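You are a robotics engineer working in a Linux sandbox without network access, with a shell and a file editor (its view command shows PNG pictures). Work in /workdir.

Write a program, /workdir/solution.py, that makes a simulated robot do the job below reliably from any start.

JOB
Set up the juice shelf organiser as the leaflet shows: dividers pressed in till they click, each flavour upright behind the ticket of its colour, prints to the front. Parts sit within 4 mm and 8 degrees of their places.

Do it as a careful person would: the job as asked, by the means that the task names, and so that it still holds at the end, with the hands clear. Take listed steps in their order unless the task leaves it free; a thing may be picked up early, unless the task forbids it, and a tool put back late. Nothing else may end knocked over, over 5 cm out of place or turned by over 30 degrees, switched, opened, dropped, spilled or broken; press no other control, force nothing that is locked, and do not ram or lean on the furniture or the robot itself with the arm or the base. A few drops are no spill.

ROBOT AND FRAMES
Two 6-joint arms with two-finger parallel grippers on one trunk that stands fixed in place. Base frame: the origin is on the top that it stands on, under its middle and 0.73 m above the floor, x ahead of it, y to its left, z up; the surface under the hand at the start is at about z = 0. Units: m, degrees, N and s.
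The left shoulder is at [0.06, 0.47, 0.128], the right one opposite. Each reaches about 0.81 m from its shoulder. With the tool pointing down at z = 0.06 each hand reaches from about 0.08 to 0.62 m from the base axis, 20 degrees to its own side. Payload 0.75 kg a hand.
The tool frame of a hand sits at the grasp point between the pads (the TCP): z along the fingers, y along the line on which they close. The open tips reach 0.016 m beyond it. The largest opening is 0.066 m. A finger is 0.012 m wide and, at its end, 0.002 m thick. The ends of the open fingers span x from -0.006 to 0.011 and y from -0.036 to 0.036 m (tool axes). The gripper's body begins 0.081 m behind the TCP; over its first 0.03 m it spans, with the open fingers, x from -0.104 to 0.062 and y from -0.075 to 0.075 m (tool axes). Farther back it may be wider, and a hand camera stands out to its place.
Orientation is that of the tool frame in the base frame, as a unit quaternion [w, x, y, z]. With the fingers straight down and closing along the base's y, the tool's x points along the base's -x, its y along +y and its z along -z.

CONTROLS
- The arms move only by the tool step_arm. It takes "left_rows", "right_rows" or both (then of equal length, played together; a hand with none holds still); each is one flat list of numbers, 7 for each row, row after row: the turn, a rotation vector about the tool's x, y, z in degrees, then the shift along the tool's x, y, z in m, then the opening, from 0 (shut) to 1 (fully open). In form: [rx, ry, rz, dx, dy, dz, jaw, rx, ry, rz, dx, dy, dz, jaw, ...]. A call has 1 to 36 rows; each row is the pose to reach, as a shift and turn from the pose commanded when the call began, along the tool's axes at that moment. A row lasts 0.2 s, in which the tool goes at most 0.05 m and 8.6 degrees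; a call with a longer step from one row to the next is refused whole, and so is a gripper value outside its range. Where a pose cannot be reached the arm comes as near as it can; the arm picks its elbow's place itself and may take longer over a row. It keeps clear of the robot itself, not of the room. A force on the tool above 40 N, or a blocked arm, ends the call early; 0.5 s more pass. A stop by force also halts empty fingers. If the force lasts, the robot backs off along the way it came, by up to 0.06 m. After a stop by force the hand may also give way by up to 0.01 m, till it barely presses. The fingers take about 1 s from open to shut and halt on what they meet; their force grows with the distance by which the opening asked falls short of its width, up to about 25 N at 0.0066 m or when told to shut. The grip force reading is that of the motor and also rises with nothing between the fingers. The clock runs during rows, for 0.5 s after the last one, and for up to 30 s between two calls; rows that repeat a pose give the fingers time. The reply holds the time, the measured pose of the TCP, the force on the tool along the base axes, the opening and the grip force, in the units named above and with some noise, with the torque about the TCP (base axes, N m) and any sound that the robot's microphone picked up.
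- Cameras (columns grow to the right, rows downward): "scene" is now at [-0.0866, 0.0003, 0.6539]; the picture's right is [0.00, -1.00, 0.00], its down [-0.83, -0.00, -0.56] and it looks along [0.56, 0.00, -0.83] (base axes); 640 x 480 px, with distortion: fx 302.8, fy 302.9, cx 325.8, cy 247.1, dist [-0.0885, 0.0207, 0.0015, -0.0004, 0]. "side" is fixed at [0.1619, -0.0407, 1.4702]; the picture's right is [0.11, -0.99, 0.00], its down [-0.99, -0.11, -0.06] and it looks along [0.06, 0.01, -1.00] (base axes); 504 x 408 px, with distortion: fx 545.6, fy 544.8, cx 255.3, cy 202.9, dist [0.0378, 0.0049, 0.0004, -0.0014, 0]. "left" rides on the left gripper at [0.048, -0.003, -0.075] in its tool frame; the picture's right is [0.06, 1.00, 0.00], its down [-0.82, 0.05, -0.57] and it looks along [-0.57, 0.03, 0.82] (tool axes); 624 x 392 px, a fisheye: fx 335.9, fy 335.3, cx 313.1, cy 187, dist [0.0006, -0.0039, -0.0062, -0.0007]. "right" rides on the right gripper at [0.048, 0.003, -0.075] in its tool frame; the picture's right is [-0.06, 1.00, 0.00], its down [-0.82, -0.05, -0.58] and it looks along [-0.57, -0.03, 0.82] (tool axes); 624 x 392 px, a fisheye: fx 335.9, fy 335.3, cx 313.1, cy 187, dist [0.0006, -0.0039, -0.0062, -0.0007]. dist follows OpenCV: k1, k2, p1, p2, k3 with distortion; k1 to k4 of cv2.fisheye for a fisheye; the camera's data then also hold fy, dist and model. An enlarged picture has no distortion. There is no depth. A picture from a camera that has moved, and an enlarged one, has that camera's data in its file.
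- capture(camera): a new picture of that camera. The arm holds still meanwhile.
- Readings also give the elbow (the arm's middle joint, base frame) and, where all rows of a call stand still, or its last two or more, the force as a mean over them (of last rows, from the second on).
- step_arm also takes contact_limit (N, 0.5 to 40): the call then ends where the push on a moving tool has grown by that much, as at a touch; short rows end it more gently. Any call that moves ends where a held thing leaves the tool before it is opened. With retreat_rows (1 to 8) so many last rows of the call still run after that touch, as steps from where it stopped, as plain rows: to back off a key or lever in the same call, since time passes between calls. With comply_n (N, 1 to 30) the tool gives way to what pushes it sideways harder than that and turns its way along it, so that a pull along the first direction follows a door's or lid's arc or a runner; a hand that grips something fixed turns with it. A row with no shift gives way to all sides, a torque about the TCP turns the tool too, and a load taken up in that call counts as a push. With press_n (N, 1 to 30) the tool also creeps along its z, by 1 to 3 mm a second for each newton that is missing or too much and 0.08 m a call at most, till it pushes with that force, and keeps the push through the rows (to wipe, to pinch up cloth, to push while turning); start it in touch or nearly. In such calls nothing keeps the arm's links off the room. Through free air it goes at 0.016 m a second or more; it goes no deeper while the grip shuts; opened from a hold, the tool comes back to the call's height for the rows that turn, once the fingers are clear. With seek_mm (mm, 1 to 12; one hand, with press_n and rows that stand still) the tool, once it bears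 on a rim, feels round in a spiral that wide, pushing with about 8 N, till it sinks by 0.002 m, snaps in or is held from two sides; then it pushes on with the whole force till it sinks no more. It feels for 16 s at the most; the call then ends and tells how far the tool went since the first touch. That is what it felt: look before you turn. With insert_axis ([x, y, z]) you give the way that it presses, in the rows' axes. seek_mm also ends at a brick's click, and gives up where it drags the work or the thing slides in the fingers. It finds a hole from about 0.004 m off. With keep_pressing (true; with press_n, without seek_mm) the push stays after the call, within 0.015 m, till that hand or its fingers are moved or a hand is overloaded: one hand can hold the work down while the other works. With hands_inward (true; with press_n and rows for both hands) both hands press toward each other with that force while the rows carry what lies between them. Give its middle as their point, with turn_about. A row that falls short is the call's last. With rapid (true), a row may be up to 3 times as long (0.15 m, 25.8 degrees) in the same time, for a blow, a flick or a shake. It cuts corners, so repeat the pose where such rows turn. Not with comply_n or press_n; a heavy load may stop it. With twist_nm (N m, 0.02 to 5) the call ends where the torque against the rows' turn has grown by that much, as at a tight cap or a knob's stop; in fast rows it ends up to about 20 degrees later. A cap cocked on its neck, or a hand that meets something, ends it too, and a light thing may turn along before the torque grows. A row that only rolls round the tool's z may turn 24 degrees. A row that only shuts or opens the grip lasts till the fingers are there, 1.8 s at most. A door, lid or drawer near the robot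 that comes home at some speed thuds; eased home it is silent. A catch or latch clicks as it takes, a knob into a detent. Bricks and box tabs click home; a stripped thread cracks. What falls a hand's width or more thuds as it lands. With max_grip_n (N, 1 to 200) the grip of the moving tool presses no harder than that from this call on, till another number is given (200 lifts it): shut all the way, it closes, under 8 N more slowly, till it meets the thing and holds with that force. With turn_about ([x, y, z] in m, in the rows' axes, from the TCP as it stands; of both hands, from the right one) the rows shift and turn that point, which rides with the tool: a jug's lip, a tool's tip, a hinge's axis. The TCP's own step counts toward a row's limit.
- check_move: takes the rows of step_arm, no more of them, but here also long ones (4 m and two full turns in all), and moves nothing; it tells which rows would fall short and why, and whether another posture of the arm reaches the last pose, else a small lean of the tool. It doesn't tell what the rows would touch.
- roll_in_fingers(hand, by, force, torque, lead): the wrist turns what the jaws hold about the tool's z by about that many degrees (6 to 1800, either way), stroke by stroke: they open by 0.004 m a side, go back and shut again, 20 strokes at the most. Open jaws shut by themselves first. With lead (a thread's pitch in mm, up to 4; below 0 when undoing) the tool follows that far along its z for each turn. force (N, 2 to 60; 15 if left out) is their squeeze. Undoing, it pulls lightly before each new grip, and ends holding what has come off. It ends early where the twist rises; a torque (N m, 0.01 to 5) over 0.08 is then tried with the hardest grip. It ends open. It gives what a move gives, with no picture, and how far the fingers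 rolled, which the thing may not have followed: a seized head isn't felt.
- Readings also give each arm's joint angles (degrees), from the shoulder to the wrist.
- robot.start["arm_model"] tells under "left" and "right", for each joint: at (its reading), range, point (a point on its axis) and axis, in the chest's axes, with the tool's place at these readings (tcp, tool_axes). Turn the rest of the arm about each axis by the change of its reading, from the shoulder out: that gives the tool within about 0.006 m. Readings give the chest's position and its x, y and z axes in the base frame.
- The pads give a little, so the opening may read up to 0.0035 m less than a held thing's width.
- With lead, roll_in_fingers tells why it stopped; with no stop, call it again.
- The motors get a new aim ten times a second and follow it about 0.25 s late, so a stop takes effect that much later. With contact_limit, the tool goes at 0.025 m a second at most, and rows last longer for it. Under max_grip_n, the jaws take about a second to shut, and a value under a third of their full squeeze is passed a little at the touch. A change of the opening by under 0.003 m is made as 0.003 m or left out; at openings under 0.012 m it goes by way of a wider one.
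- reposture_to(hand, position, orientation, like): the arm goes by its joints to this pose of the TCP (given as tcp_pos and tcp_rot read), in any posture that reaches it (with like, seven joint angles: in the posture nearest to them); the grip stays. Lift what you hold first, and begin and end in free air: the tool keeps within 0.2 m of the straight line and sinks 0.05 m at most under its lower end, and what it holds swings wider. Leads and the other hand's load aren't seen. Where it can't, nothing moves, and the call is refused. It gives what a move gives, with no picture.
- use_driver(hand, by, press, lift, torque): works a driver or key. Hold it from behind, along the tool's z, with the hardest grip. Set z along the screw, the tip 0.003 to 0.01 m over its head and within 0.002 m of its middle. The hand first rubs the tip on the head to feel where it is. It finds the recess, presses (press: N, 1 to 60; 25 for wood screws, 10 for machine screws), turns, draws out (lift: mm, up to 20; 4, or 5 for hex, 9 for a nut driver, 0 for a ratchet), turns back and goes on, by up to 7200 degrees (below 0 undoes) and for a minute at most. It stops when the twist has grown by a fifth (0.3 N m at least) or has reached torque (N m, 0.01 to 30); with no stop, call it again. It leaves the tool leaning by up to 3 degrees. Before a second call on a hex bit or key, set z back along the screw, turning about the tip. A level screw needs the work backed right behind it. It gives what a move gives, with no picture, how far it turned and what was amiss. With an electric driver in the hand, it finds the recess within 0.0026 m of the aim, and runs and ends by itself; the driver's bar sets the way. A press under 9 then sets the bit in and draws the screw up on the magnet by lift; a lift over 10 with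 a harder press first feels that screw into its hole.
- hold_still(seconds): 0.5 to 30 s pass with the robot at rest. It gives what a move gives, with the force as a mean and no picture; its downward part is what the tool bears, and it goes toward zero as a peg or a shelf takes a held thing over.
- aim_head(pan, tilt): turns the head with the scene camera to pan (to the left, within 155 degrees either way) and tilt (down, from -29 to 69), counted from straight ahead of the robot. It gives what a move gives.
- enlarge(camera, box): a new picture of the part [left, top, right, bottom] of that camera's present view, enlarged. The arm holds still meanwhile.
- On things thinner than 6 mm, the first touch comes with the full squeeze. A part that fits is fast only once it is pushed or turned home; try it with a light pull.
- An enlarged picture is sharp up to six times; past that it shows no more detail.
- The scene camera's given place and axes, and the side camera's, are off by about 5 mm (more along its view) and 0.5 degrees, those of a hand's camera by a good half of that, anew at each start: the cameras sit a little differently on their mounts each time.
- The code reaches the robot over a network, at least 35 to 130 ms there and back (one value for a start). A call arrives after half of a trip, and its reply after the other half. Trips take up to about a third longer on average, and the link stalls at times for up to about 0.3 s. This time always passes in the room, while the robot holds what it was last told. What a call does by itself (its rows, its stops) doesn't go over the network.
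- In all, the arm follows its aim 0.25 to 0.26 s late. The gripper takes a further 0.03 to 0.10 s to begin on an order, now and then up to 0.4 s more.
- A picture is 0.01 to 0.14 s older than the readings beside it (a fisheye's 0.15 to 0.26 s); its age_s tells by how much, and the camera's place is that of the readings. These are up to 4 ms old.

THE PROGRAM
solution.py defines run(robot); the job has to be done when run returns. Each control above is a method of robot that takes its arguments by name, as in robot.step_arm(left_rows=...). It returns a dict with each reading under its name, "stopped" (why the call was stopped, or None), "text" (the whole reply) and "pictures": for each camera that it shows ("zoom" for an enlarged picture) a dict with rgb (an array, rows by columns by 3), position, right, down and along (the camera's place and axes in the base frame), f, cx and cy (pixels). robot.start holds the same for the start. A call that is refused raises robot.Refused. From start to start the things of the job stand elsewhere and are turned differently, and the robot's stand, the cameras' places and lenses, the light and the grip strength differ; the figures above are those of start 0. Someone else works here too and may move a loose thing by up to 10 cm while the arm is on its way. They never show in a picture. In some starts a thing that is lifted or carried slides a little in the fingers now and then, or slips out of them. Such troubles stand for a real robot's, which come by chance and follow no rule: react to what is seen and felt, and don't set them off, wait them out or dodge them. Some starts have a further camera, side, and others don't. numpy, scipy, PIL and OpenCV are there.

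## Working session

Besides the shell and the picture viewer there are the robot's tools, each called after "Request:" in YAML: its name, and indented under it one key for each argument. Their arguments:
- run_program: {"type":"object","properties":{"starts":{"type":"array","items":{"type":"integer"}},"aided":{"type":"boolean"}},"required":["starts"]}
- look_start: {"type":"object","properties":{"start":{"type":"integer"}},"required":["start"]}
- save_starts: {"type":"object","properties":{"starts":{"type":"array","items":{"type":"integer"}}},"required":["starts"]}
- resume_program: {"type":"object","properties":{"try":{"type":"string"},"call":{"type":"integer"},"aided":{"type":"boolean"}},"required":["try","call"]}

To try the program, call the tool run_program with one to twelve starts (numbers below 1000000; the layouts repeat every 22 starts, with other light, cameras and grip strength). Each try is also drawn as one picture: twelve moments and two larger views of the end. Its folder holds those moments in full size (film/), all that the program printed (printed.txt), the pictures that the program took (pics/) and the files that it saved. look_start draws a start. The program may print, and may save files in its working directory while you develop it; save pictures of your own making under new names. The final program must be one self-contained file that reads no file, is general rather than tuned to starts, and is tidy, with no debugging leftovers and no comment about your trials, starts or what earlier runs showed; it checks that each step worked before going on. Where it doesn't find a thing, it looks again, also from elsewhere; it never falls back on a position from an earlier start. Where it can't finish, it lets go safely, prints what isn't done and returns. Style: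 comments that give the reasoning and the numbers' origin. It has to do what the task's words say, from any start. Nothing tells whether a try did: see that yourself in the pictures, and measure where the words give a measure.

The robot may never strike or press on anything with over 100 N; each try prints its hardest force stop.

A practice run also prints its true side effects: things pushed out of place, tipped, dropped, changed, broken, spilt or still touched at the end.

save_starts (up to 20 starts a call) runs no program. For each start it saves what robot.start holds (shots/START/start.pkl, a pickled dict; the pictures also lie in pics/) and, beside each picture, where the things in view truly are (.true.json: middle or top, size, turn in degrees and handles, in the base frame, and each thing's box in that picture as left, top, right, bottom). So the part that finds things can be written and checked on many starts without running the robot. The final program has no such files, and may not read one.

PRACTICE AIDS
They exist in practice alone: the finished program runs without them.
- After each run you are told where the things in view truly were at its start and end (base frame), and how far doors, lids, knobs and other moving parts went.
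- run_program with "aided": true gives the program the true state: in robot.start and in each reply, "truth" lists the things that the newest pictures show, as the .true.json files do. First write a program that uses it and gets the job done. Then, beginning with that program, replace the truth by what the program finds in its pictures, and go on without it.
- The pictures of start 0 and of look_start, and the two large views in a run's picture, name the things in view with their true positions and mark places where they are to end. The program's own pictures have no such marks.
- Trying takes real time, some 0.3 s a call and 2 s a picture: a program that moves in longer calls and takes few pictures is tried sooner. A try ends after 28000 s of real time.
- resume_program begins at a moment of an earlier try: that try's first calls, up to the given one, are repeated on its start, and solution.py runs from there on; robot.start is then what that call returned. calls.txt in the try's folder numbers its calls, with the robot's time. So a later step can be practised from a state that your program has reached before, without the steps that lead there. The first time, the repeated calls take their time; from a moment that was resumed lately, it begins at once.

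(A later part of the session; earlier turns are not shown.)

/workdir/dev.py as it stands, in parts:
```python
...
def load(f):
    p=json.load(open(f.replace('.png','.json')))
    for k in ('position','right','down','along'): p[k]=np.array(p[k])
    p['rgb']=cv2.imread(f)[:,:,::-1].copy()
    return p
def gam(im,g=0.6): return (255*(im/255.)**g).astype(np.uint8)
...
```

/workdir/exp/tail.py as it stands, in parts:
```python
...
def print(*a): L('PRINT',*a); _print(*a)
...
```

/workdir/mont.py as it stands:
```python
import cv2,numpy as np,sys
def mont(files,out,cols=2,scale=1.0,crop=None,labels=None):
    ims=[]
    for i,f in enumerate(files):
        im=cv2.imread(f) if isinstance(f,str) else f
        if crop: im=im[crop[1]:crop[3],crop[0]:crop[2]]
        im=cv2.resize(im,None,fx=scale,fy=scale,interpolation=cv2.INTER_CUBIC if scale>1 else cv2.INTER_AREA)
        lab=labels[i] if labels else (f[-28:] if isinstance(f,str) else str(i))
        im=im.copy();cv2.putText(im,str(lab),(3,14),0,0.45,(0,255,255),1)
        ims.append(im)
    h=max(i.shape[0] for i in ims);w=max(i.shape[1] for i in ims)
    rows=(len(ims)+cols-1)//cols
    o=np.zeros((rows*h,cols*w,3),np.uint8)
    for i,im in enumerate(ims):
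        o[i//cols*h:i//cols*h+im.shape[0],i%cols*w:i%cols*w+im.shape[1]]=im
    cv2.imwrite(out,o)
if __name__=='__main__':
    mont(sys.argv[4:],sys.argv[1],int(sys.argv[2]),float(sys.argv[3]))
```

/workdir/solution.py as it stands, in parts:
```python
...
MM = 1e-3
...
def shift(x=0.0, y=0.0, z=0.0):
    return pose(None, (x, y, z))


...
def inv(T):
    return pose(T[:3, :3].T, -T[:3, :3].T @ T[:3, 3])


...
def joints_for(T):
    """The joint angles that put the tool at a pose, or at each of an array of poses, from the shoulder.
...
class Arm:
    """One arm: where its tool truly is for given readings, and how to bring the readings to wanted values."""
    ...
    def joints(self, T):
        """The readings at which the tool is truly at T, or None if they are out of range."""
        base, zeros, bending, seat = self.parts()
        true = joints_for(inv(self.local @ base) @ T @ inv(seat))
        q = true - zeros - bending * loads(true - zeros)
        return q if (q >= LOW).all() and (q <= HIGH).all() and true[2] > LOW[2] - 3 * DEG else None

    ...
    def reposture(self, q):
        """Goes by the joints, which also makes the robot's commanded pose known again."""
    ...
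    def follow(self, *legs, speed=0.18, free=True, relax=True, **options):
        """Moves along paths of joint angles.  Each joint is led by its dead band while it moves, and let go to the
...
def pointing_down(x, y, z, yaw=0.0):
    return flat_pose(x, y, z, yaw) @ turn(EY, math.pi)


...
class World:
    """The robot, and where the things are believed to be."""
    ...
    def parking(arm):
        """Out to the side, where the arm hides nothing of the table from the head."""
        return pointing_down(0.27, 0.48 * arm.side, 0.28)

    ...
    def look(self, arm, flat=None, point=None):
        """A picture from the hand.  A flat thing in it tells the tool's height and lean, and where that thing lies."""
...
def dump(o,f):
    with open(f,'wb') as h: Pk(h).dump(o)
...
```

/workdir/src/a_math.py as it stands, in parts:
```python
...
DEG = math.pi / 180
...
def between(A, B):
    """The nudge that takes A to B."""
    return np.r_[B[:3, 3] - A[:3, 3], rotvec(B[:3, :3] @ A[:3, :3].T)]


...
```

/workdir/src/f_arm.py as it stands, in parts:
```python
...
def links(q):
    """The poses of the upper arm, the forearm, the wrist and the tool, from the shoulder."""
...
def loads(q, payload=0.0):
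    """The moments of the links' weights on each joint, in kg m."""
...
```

Request:
resume_program:
  try: "016_start20"
  call: 70
  aided: true

```text
start 20: the program ran to its end; ended at 231 s after 36 calls; force stops 1, the hardest at 43 N; side effects: lane divider is still touched; picture: runs/017_start20/film.png
truly, at the start (base frame, m): lane deck middle [0.237, -0.007, 0.008], turned 95.0 degrees; back stop middle [0.436, 0.126, 0.018], turned 121.0 degrees; back stop middle [0.267, 0.182, 0.044], turned 110.0 degrees; back stop middle [0.268, 0.295, 0.044], turned 116.0 degrees; guava shelf ticket middle [0.215, 0.23, 0.031], turned -90.0 degrees; litchi shelf ticket middle [0.215, 0.38, 0.031], turned -90.0 degrees; orange shelf ticket middle [0.215, 0.305, 0.031], turned -90.0 degrees; guava drink carton middle [0.269, -0.337, 0.068], turned -48.0 degrees; litchi drink carton middle [0.178, -0.321, 0.068], turned -125.0 degrees; orange drink carton middle [0.18, -0.234, 0.068], turned 30.0 degrees; guava drink carton middle [0.383, -0.392, 0.068], turned 124.0 degrees; litchi drink carton middle [0.287, -0.221, 0.068], turned -42.0 degrees; orange drink carton middle [0.465, -0.376, 0.068], turned -155.0 degrees; lane divider middle [0.385, 0.41, 0.034], turned -90.0 degrees; lane divider middle [0.385, 0.374, 0.034], turned -90.0 degrees; lane divider middle [0.385, 0.338, 0.034], turned -90.0 degrees
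truly, at the end (base frame, m): lane deck middle [0.233, 0.005, 0.008], turned 8.0 degrees; back stop middle [0.436, 0.126, 0.018], turned 121.0 degrees; back stop middle [0.267, 0.182, 0.044], turned 110.0 degrees; back stop middle [0.268, 0.295, 0.044], turned 116.0 degrees; guava shelf ticket middle [0.215, 0.23, 0.031], turned -90.0 degrees; litchi shelf ticket middle [0.215, 0.38, 0.031], turned -90.0 degrees; orange shelf ticket middle [0.215, 0.305, 0.031], turned -90.0 degrees; guava drink carton middle [0.269, -0.337, 0.068], turned -48.0 degrees; litchi drink carton middle [0.178, -0.321, 0.068], turned -125.0 degrees; orange drink carton middle [0.18, -0.234, 0.068], turned 30.0 degrees; guava drink carton middle [0.383, -0.392, 0.068], turned 124.0 degrees; litchi drink carton middle [0.287, -0.221, 0.068], turned -42.0 degrees; orange drink carton middle [0.465, -0.376, 0.068], turned -155.0 degrees; lane divider middle [0.385, 0.41, 0.034], turned -90.0 degrees; lane divider middle [0.385, 0.374, 0.034], turned -90.0 degrees; lane divider middle [0.385, 0.338, 0.034], turned -90.0 degrees
.arm, seat):
           ~~~~~~~~^^^^^^^^^^^^^^^^
  File "solution.py", line 2331, in put
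    if self.lower(arm, *found, seat.depth if seat else 0):
       ~~~~~~~~~~^^^^^^^^^^^^^^^^^^^^^^^^^^^^^^^^^^^^^^^^
  File "solution.py", line 2534, in <lambda>
    f=getattr(cls,name); setattr(cls,name,lambda *a,**k:g(f,*a,**k))
                                                        ~^^^^^^^^^^
  File "solution.py", line 2622, in _
    finally: raise SystemError
             ^^^^^^^^^^^^^^^^^
SystemError

calls 106 robot 231 s wall 90 s mem 148 MB
```

```bash
cd /workdir && grep -v -e snap -e PRINT runs/017_start20/log.txt | cut -c1-190 | head -36; cd runs/017_start20/dbg; python3 /workdir/mont.py /workdir/v/a.png 3 0.7 $(ls *_m0.jpg | sed -n '1p;4p;7p')
```

```text
72 170  look tray [-0.2 1.4 0.0 0.0 0.0 0.1] local [0.1 0.4 0.7 0.2 -0.1 -0.0] sup 0.88 360
72 170  look_at divider [-0.4 1.4 -0.1 0.0 -0.0 0.0] share 0.60
72 170 grip left divider [378.8 306.4 33.9] at [0.0 0.0 35.0] w 4 lean 0 open 22
79 186  gripped 2.9 [-1.1 -0.4 -0.6 0.1 -0.2 0.2]
82 196  look deck [-0.8 0.9 0.0 0.0 0.0 0.0] local [0.1 -0.1 -0.1 -0.1 -0.1 0.0] sup 0.95 299
83 196  in_hand divider [1.8 -0.3 1.4 0.6 -1.9 -0.1] share 0.74 views 2 open 2.9
84 199    f [0.0 -0.0 27.0 -> [-0.2 -0.4 28.7 -0.1 -0.1 0.3] [0.7 -1.1 -1.6 -0.9 3.3 -1.5] [0.0 -0.7 1.0]
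85 201    f [0.0 -0.0 27.0 -> [-0.6 -0.2 27.3 0.1 0.1 0.0] [0.3 -1.4 1.8 0.8 -1.4 -0.4] [-0.2 -2.2 0.8]
86 203    f [0.0 -0.0 27.0 -> [-0.5 -0.8 26.2 -0.4 0.1 0.0] [0.1 2.3 -2.2 0.9 3.8 -0.4] [0.2 -0.6 -0.2]
87 205    f [0.0 -0.0 27.0 -> [0.2 -1.0 24.6 -0.1 0.0 -0.1] [-0.4 0.5 3.8 0.2 -2.9 0.4] [-1.3 2.7 -1.9]
88 207    f [0.0 -0.0 27.0 -> [0.6 1.1 27.4 0.2 -0.0 0.3] [-0.5 0.5 -1.7 -0.2 -0.4 -3.3] [0.0 -7.9 2.9]
89 210    f [0.0 -0.0 16.0 -> [0.5 0.4 16.9 0.1 -0.1 -0.1] [-0.3 -0.5 -1.0 -0.6 0.5 0.7] [0.9 -6.7 1.5]
90 210       head [-0.6 -0.7 17.3 -1.6 0.9 0.3] 0.51
91 212    f [0.0 -0.0 16.0 -> [0.0 -0.7 15.8 -0.1 0.0 0.1] [-0.2 -0.0 0.5 0.4 1.1 -1.2] [0.5 -1.6 0.3]
92 212       head [-0.9 -1.1 16.9 -0.3 -0.1 0.2] 0.40
93 215    f [0.0 -0.0 16.0 -> [0.5 0.6 16.1 0.2 -0.1 0.3] [0.2 -0.3 0.1 -1.4 -1.5 -2.0] [-0.1 -0.2 -1.5]
94 215       head [-0.4 0.4 16.9 0.3 -0.4 0.2] 0.38
95 217    f [0.0 -0.0 16.0 -> [-0.3 -1.4 16.0 -0.2 0.1 -0.2] [-0.2 -0.9 1.6 1.3 1.4 1.8] [-1.0 3.2 -1.1]
96 217       head [-0.2 -1.5 16.0 0.5 -0.3 -0.3] 0.53
97 219    f [0.0 -0.0 16.0 -> [0.1 0.6 16.5 0.0 0.0 -0.1] [-0.2 0.8 -2.4 0.3 1.4 0.6] [-0.1 -0.8 -0.1]
98 219       head [-0.9 0.4 17.2 0.1 -0.2 -0.0] 0.50
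99 222    f [0.0 -0.0 -5.0 -> [1.7 -0.5 5.6 0.3 -0.1 0.1] [-1.3 -10.9 -2.5 -1.1 10.3 -1.5] [-1.4 3.7 20.8]
100 222       head [1.7 0.6 5.6 2.9 -0.4 0.3] 0.56
101 225    f [0.0 -0.0 -10.0 -> [1.7 -0.2 5.6 0.7 -0.2 0.0] [-0.9 -17.2 -1.7 -2.0 11.7 -0.2] [-3.5 8.5 24.7]
102 225       head [1.6 0.6 5.6 3.0 -0.5 0.3] 0.57
103 228    f [0.0 -0.0 -16.0 -> [1.7 0.2 5.7 1.2 -0.2 0.1] [-0.8 -25.0 -0.6 -2.2 13.5 -1.1] [-3.2 17.0 27.9]
104 228       head [1.7 0.5 6.1 3.4 -0.5 0.3] 0.57
105 231 STOPPED step_arm stopped in row 11 (left hand): the force on the tool passed its limit at 43 N (the readings are from after the stop); the commanded pose is now the measured one
105 231    f [0.0 -0.0 -22.0 -> [1.5 0.4 5.5 1.5 -0.2 -0.0] [-0.5 -31.8 -0.5 -2.3 16.8 0.8] [1.1 -3.4 1.9]
106 231       head [1.3 0.7 5.1 3.3 -0.4 0.2] 0.53
106 231 Traceback (most recent call last):
  File "solution.py", line 2621, in _
    try: return f(J,arm,goal,way,depth)
                ~^^^^^^^^^^^^^^^^^^^^^^
  File "solution.py", line 2534, in <lambda>
    f=getattr(cls,name); setattr(cls,name,lambda *a,**k:g(f,*a,**k))
```

View /workdir/v/a.png

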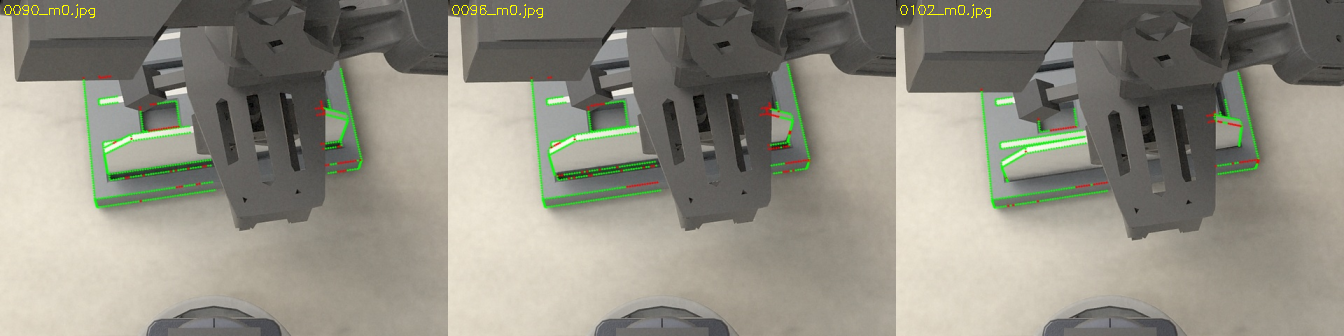

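```bash
cd /workdir && grep -e heard -e lower -e STOPP -e check runs/016_start20/log.txt | cut -c1-110 | tail -22; grep -e heard runs/016_start2/log.txt; ./py - <<'E'
from dev import *
ims=[]
for n in (98,102):
    im=gam(cv2.imread(f'runs/017_start20/pics/'+sorted(f for f in os.listdir('runs/017_start20/pics') if f.endswith('zoom.png'))[-5 if n==98 else -3]),.7)
    ims.append(cv2.resize(im[150:310,120:540],None,fx=3,fy=3,interpolation=cv2.INTER_CUBIC))
cv2.imwrite('v/a.png',np.vstack(ims))
E
```

```text
326 625  lower divider False [128.8 -8.0 4.0] lean 12 [-0.1 5.8 10.1 1.4 0.2 -0.3]
341 659  lower divider False [128.5 -8.2 4.0] lean 14 [0.9 12.3 5.8 4.0 0.2 -0.4]
358 696  lower divider False [128.6 -8.4 4.0] lean 14 [0.3 11.6 3.0 3.8 0.2 -0.3]
393 756  lower divider False [128.5 -8.4 4.0] lean 11 [0.1 7.6 1.9 3.1 0.3 0.1]
416 803  lower divider False [128.7 -7.6 4.0] lean 14 [-0.3 4.6 3.3 2.4 0.4 0.2]
442 860  lower divider True [128.8 -8.1 4.0] lean 9 [0.3 3.6 -9.2 1.7 0.3 -0.0]
446 864  check divider False 3.2 mm 0.7 deg 
478 920 heard: snap
479 922  lower divider True [128.5 -8.2 4.0] lean 1 [1.1 0.0 1.0 0.2 -0.3 -0.1]
483 926  check divider True 0.0 mm 0.0 deg TRUE [-99.1 0.5 30.0] yaw -180 tilt 0
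503 976  lower divider False [194.0 2.0 4.0] lean 2 [2.0 1.8 9.6 1.1 -0.2 0.4]
513 995  lower divider False [194.2 2.0 4.0] lean 4 [-0.8 4.0 12.8 1.6 0.2 0.1]
524 1017  lower divider False [194.0 2.2 4.0] lean 6 [-0.3 3.8 11.0 1.2 0.2 0.0]
549 1055  lower divider False [194.2 2.0 4.0] lean 7 [-0.1 4.6 11.7 1.6 0.1 -0.0]
564 1085 heard: snap
565 1087  lower divider True [193.8 1.8 4.0] lean 6 [0.6 0.3 0.6 -0.0 -0.2 0.0]
569 1091  check divider True 0.0 mm 0.0 deg TRUE [-33.4 0.2 30.0] yaw -180 tilt 0
592 1151 STOPPED step_arm stopped in row 11 (left hand): the force on the tool passed its limit at 42 N (the r
622 1198  lower divider False [259.8 10.8 4.0] lean 5 [-1.0 2.7 12.1 1.2 0.6 0.1]
637 1230 STOPPED step_arm stopped in row 13 (left hand): the force on the tool passed its limit at 46 N (the r
667 1278  lower divider False [260.3 10.7 4.0] lean 4 [-0.4 2.7 12.4 1.2 0.2 -0.2]
684 1315 STOPPED step_arm stopped in row 12 (left hand): the force on the tool passed its limit at 40 N (the r
167 341 heard: snap
190 393 heard: snap
243 492 heard: snap
394 768 heard: snap
```

View /workdir/v/a.png

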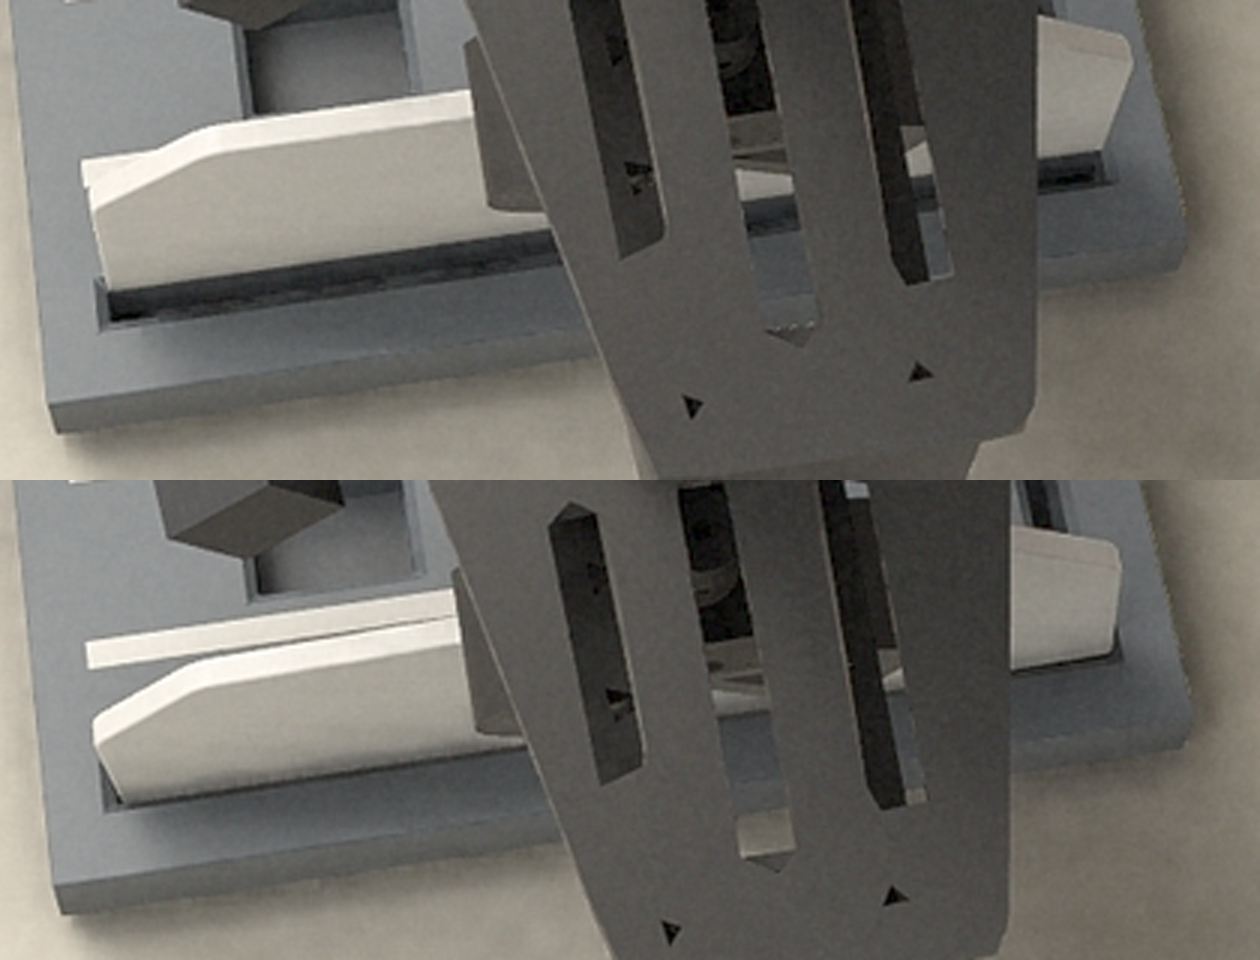

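```bash
cd /workdir
cat src/*.py > solution.py; cat >> solution.py <<'E'
import pickle
def run(robot):
    rng=np.random.default_rng(1); log=[]
    A=[Arm(robot,'left'),Arm(robot,'right')]
    for a in A: a.reposture(a.joints(World.parking(a)))
    for a,P in ((A[0],(.15,0.02,.2,0.2)),(A[1],(.33,-.25,.2,1.2))):
        T0=pointing_down(*P)
        def mv(T,kind,speed=.05):
            q0=a.q; q=a.joints(T); lead=a.lead.copy(); a.follow([q],speed=speed,relax=False); way=a.way.copy()
            log.append(dict(hand=a.hand,kind=kind,q0=q0,goal=q,q=a.q,cmd=joints_for(inv(a.shoulder)@a.aim),way=way,lead=lead,F=a.reply[a.hand+'_force'],M=a.reply[a.hand+'_ft_torque']))
        mv(T0,'long',.18)
        for k in range(14): mv(shift(*rng.normal(0,.8*MM,3))@T0,'small')
        for k in range(8):
            mv(shift(z=.01)@T0,'up'); mv(shift(*rng.normal(0,.5*MM,2),0)@T0,'down',.025); mv(shift(*rng.normal(0,.5*MM,2),-.008)@T0,'down2',.025)
        mv(World.parking(a),'long',.18)
    pickle.dump(log,open('log.pkl','wb'))
E
```

```text
(no output)
```

Request:
run_program:
  starts: [20,2]
  aided: true

```text
start 20: the program ran to its end; ended at 173 s after 82 calls; force stops 0; side effects: none; picture: runs/018_start20/film.png
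truly, at the start (base frame, m): lane deck middle [0.237, -0.007, 0.008], turned 95.0 degrees; back stop middle [0.436, 0.126, 0.018], turned 121.0 degrees; back stop middle [0.267, 0.182, 0.044], turned 110.0 degrees; back stop middle [0.268, 0.295, 0.044], turned 116.0 degrees; guava shelf ticket middle [0.215, 0.23, 0.031], turned -90.0 degrees; litchi shelf ticket middle [0.215, 0.38, 0.031], turned -90.0 degrees; orange shelf ticket middle [0.215, 0.305, 0.031], turned -90.0 degrees; guava drink carton middle [0.269, -0.337, 0.068], turned -48.0 degrees; litchi drink carton middle [0.178, -0.321, 0.068], turned -125.0 degrees; orange drink carton middle [0.18, -0.234, 0.068], turned 30.0 degrees; guava drink carton middle [0.383, -0.392, 0.068], turned 124.0 degrees; litchi drink carton middle [0.287, -0.221, 0.068], turned -42.0 degrees; orange drink carton middle [0.465, -0.376, 0.068], turned -155.0 degrees; lane divider middle [0.385, 0.41, 0.034], turned -90.0 degrees; lane divider middle [0.385, 0.374, 0.034], turned -90.0 degrees; lane divider middle [0.385, 0.338, 0.034], turned -90.0 degrees
truly, at the end (base frame, m): lane deck middle [0.237, -0.007, 0.008], turned 95.0 degrees; back stop middle [0.436, 0.126, 0.018], turned 121.0 degrees; back stop middle [0.267, 0.182, 0.044], turned 110.0 degrees; back stop middle [0.268, 0.295, 0.044], turned 116.0 degrees; guava shelf ticket middle [0.215, 0.23, 0.031], turned -90.0 degrees; litchi shelf ticket middle [0.215, 0.38, 0.031], turned -90.0 degrees; orange shelf ticket middle [0.215, 0.305, 0.031], turned -90.0 degrees; guava drink carton middle [0.269, -0.337, 0.068], turned -48.0 degrees; litchi drink carton middle [0.178, -0.321, 0.068], turned -125.0 degrees; orange drink carton middle [0.18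, -0.234, 0.068], turned 30.0 degrees; guava drink carton middle [0.383, -0.392, 0.068], turned 124.0 degrees; litchi drink carton middle [0.287, -0.221, 0.068], turned -42.0 degrees; orange drink carton middle [0.465, -0.376, 0.068], turned -155.0 degrees; lane divider middle [0.385, 0.41, 0.034], turned -90.0 degrees; lane divider middle [0.385, 0.374, 0.034], turned -90.0 degrees; lane divider middle [0.385, 0.338, 0.034], turned -90.0 degrees

start 2: the program ran to its end; ended at 168 s after 82 calls; force stops 0; side effects: none; picture: runs/018_start2/film.png
truly, at the start (base frame, m): lane deck middle [0.335, 0.042, 0.008], turned 19.0 degrees; back stop middle [0.488, 0.285, 0.044], turned 135.0 degrees; back stop middle [0.399, 0.307, 0.044], turned 125.0 degrees; back stop middle [0.319, 0.422, 0.044], turned 91.0 degrees; guava shelf ticket middle [0.244, 0.3, 0.031], turned -99.0 degrees; litchi shelf ticket middle [0.268, 0.448, 0.031], turned -99.0 degrees; orange shelf ticket middle [0.256, 0.374, 0.031], turned -99.0 degrees; guava drink carton middle [0.158, -0.165, 0.06], turned -119.0 degrees; litchi drink carton middle [0.231, -0.343, 0.068], turned -162.0 degrees; orange drink carton middle [0.311, -0.214, 0.068], turned -91.0 degrees; guava drink carton middle [0.391, -0.156, 0.068], turned -59.0 degrees; litchi drink carton middle [0.496, -0.381, 0.068], turned -20.0 degrees; orange drink carton middle [0.477, -0.254, 0.068], turned -66.0 degrees; lane divider middle [0.44, 0.451, 0.034], turned -99.0 degrees; lane divider middle [0.435, 0.416, 0.034], turned -99.0 degrees; lane divider middle [0.429, 0.38, 0.034], turned -99.0 degrees
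truly, at the end (base frame, m): lane deck middle [0.335, 0.042, 0.008], turned 19.0 degrees; back stop middle [0.488, 0.285, 0.044], turned 135.0 degrees; back stop middle [0.399, 0.307, 0.044], turned 125.0 degrees; back stop middle [0.319, 0.422, 0.044], turned 91.0 degrees; guava shelf ticket middle [0.244, 0.3, 0.031], turned -99.0 degrees; litchi shelf ticket middle [0.268, 0.448, 0.031], turned -99.0 degrees; orange shelf ticket middle [0.256, 0.374, 0.031], turned -99.0 degrees; guava drink carton middle [0.158, -0.165, 0.06], turned -119.0 degrees; litchi drink carton middle [0.231, -0.343, 0.068], turned -162.0 degrees; orange drink carton middle [0.311, -0.214, 0.068], turned -91.0 degrees; guava drink carton middle [0.391, -0.156, 0.068], turned -59.0 degrees; litchi drink carton middle [0.496, -0.381, 0.068], turned -20.0 degrees; orange drink carton middle [0.477, -0.254, 0.068], turned -66.0 degrees; lane divider middle [0.44, 0.451, 0.034], turned -99.0 degrees; lane divider middle [0.435, 0.416, 0.034], turned -99.0 degrees; lane divider middle [0.429, 0.38, 0.034], turned -99.0 degrees
```

```bash
cd /workdir && cat > exp/f5.py <<'E'
from dev import *
np.set_printoptions(precision=2,suppress=True,linewidth=200)
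def jac(q):
    T=links(q)[3]; return np.array([between(T,links(q+d)[3])/1e-5 for d in 1e-5*np.eye(6)]).T
for s in (20,2):
    log=pickle.load(open(f'runs/018_start{s}/log.pkl','rb'))
    for h in ('left','right'):
        Lg=[l for l in log if l['hand']==h and l['kind']!='long']
        e=np.array([l['cmd']-l['q']+Arm.SAG*loads(l['q']) for l in Lg])/DEG; way=np.array([l['way'] for l in Lg]); kind=np.array([l['kind'] for l in Lg])
        tau=np.array([jac(l['q']).T@np.r_[l['F'],l['M']] for l in Lg])
        print(s,h,'kp Nm/deg',np.array([np.polyfit(e[:,k],tau[:,k],1)[0] for k in range(6)]),'lead',Lg[0]['lead'][:,1]/DEG,Lg[-1]['lead'][:,1]/DEG)
        for k in (0,1,2,3,4):
            print('  j',k,' '.join('%s%+d %.2f/%.2f'%(kd[:2]+kd[4:5],w,e[m,k].mean(),e[m,k].std()) for kd in ('small','up','down','down2') for w in (1,-1) for m in [(kind==kd)&(way[:,k]==w)] if m.sum()>1))
        for kd in ('small','down','down2'): print('   err',kd,np.sqrt(np.mean([between(links(l['goal'])[3],links(l['q'])[3])[:3]**2 for l in Lg if l['kind']==kd],0))/MM,end='')
        print()
E
./py exp/f5.py
```

```text
20 left kp Nm/deg [-0.8   0.22 -4.7   0.25  3.66 -0.05] lead [0.12 1.03 0.46 0.13 0.14 0.23] [0.12 1.09 0.39 0.08 0.13 0.18]
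  j 0 sml+1 0.17/0.10 sml-1 -0.10/0.06 up+1 -0.04/0.03 up-1 -0.15/0.07 do-1 -0.16/0.06 do2+1 0.11/0.02 do2-1 -0.12/0.08
  j 1 sml+1 1.06/0.12 sml-1 -1.14/0.14 up+1 1.03/0.07 do+1 0.98/0.11 do-1 -1.15/0.02 do2-1 -1.19/0.13
  j 2 sml+1 0.30/0.22 sml-1 -0.50/0.20 up-1 -0.44/0.27 do+1 0.30/0.26 do2+1 0.43/0.19
  j 3 sml-1 -0.26/0.06 up+1 0.01/0.07 up-1 -0.15/0.03 do+1 -0.07/0.06 do2+1 -0.04/0.05 do2-1 -0.11/0.11
  j 4 sml+1 0.27/0.12 sml-1 0.05/0.13 up+1 0.28/0.26 do-1 -0.10/0.26 do2-1 -0.23/0.22
   err small [0.73 0.64 0.6 ]   err down [0.34 0.72 1.05]   err down2 [0.6  0.42 0.81]
20 right kp Nm/deg [-0.6  -0.81 -3.17 -0.04 -0.98 -0.05] lead [0.11 0.88 0.39 0.09 0.13 0.13] [0.12 0.83 0.32 0.1  0.14 0.17]
  j 0 sml+1 0.13/0.12 sml-1 -0.13/0.10 up+1 0.21/0.04 up-1 -0.10/0.08 do+1 0.05/0.10 do-1 -0.13/0.03 do2+1 0.14/0.08 do2-1 -0.15/0.13
  j 1 sml+1 0.74/0.11 sml-1 -0.89/0.10 up-1 -0.97/0.13 do+1 0.83/0.16 do-1 -0.85/0.09 do2+1 0.75/0.12
  j 2 sml+1 0.28/0.10 sml-1 -0.30/0.10 up-1 -0.37/0.18 do+1 0.24/0.23 do2+1 0.33/0.16
  j 3 sml+1 0.13/0.05 sml-1 -0.23/0.09 up+1 -0.01/0.05 up-1 -0.15/0.13 do+1 0.16/0.10 do-1 0.01/0.10 do2+1 0.04/0.09 do2-1 -0.11/0.12
  j 4 sml+1 0.24/0.05 sml-1 -0.02/0.04 up+1 0.20/0.11 do-1 -0.02/0.21 do2-1 -0.11/0.19
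   err small [0.64 0.55 0.62]   err down [0.34 0.45 0.96]   err down2 [0.43 0.62 0.98]
2 left kp Nm/deg [-0.38  0.09 -3.39  0.03  1.61 -0.06] lead [0.1  0.97 0.45 0.09 0.13 0.18] [0.12 0.92 0.37 0.07 0.21 0.2 ]
  j 0 sml+1 0.11/0.07 sml-1 -0.16/0.08 up+1 0.10/0.07 up-1 -0.16/0.10 do+1 0.09/0.08 do-1 -0.15/0.12 do2+1 0.12/0.08 do2-1 -0.11/0.08
  j 1 sml+1 0.87/0.12 sml-1 -0.95/0.10 up+1 0.98/0.08 do+1 0.85/0.08 do-1 -0.84/0.01 do2-1 -0.94/0.16
  j 2 sml+1 0.31/0.21 sml-1 -0.28/0.14 up-1 -0.68/0.18 do+1 0.26/0.32 do2+1 0.23/0.35
  j 3 sml+1 0.02/0.06 sml-1 -0.12/0.09 up+1 0.04/0.16 up-1 -0.18/0.00 do+1 0.02/0.11 do-1 -0.11/0.09 do2+1 0.03/0.13 do2-1 -0.04/0.08
  j 4 sml+1 0.23/0.08 sml-1 -0.13/0.18 up+1 0.41/0.23 do-1 -0.20/0.35 do2-1 -0.21/0.38
   err small [0.84 0.67 0.8 ]   err down [0.52 0.56 1.49]   err down2 [0.78 0.48 0.82]
2 right kp Nm/deg [-0.78 -0.89 -3.77  0.02  0.81 -0.05] lead [0.16 0.84 0.47 0.09 0.13 0.16] [0.16 0.95 0.4  0.16 0.19 0.18]
  j 0 sml+1 0.27/0.11 sml-1 -0.08/0.11 up+1 0.08/0.06 up-1 -0.12/0.18 do-1 -0.13/0.06 do2+1 0.23/0.02 do2-1 -0.12/0.01
  j 1 sml+1 0.83/0.08 sml-1 -1.11/0.14 up-1 -1.07/0.17 do+1 0.87/0.04 do-1 -0.85/0.06 do2+1 0.84/0.08
  j 2 sml+1 0.42/0.19 sml-1 -0.42/0.13 up-1 -0.37/0.24 do+1 0.38/0.14 do2+1 0.46/0.07
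  j 3 sml+1 0.09/0.07 sml-1 -0.25/0.02 up+1 0.12/0.04 do+1 0.08/0.04 do2+1 0.06/0.08
  j 4 sml+1 0.26/0.09 sml-1 -0.15/0.06 up+1 0.14/0.22 do-1 -0.20/0.22 do2-1 -0.22/0.10
   err small [0.63 0.97 0.99]   err down [0.53 0.73 1.29]   err down2 [0.4  0.31 0.87]
```

```bash
cd /workdir && wc -l src/*.py exp/*.py && cat mk
```

```text
    93 src/a_math.py
   395 src/b_vision.py
   114 src/c_parts.py
   535 src/d_find.py
    58 src/e_clear.py
   277 src/f_arm.py
    84 src/g_route.py
   342 src/h_world.py
   272 src/i_plan.py
   315 src/j_work.py
    72 exp/arm0.py
    51 exp/common.py
   403 exp/d_find_sil.py
    39 exp/e1.py
    57 exp/e2.py
    20 exp/e3.py
    15 exp/e4.py
    18 exp/e5.py
    15 exp/e6.py
    27 exp/e7.py
    16 exp/e8.py
    33 exp/e9.py
    10 exp/f1.py
    25 exp/f2.py
    19 exp/f3.py
    15 exp/f5.py
    24 exp/hooks.py
    32 exp/k1.py
    34 exp/k2.py
    21 exp/k3.py
    11 exp/k4.py
    12 exp/k5.py
    15 exp/lay.py
    21 exp/m1.py
    13 exp/m10.py
    16 exp/m11.py
    52 exp/m2.py
    15 exp/m3.py
     7 exp/m4.py
     8 exp/m5.py
    44 exp/m6.py
    17 exp/m7.py
    16 exp/m8.py
     6 exp/m9.py
    40 exp/p1.py
    14 exp/p2.py
    17 exp/q1.py
    10 exp/q2.py
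    15 exp/q3.py
    14 exp/t1.py
    14 exp/t2.py
    23 exp/t3.py
    18 exp/t4.py
    14 exp/t5.py
    95 exp/tail.py
     7 exp/v1.py
     7 exp/v2.py
    10 exp/v3.py
     7 exp/v4.py
     8 exp/v5.py
    11 exp/v6.py
    17 exp/x1.py
  4025 total
#!/bin/sh
# ./mk [LIMIT_S] [RESUME_SNAPSHOT] [STOP_AT] : dev build with logging
cd /workdir; cat src/*.py exp/hooks.py > solution.py
echo "LIMIT=${1:-9000}; RESUME='${2:+/workdir/}$2'; STOP_AT='$3'" >> solution.py; cat exp/tail.py >> solution.py
./py -c "compile(open('solution.py').read(),'s','exec')"
```

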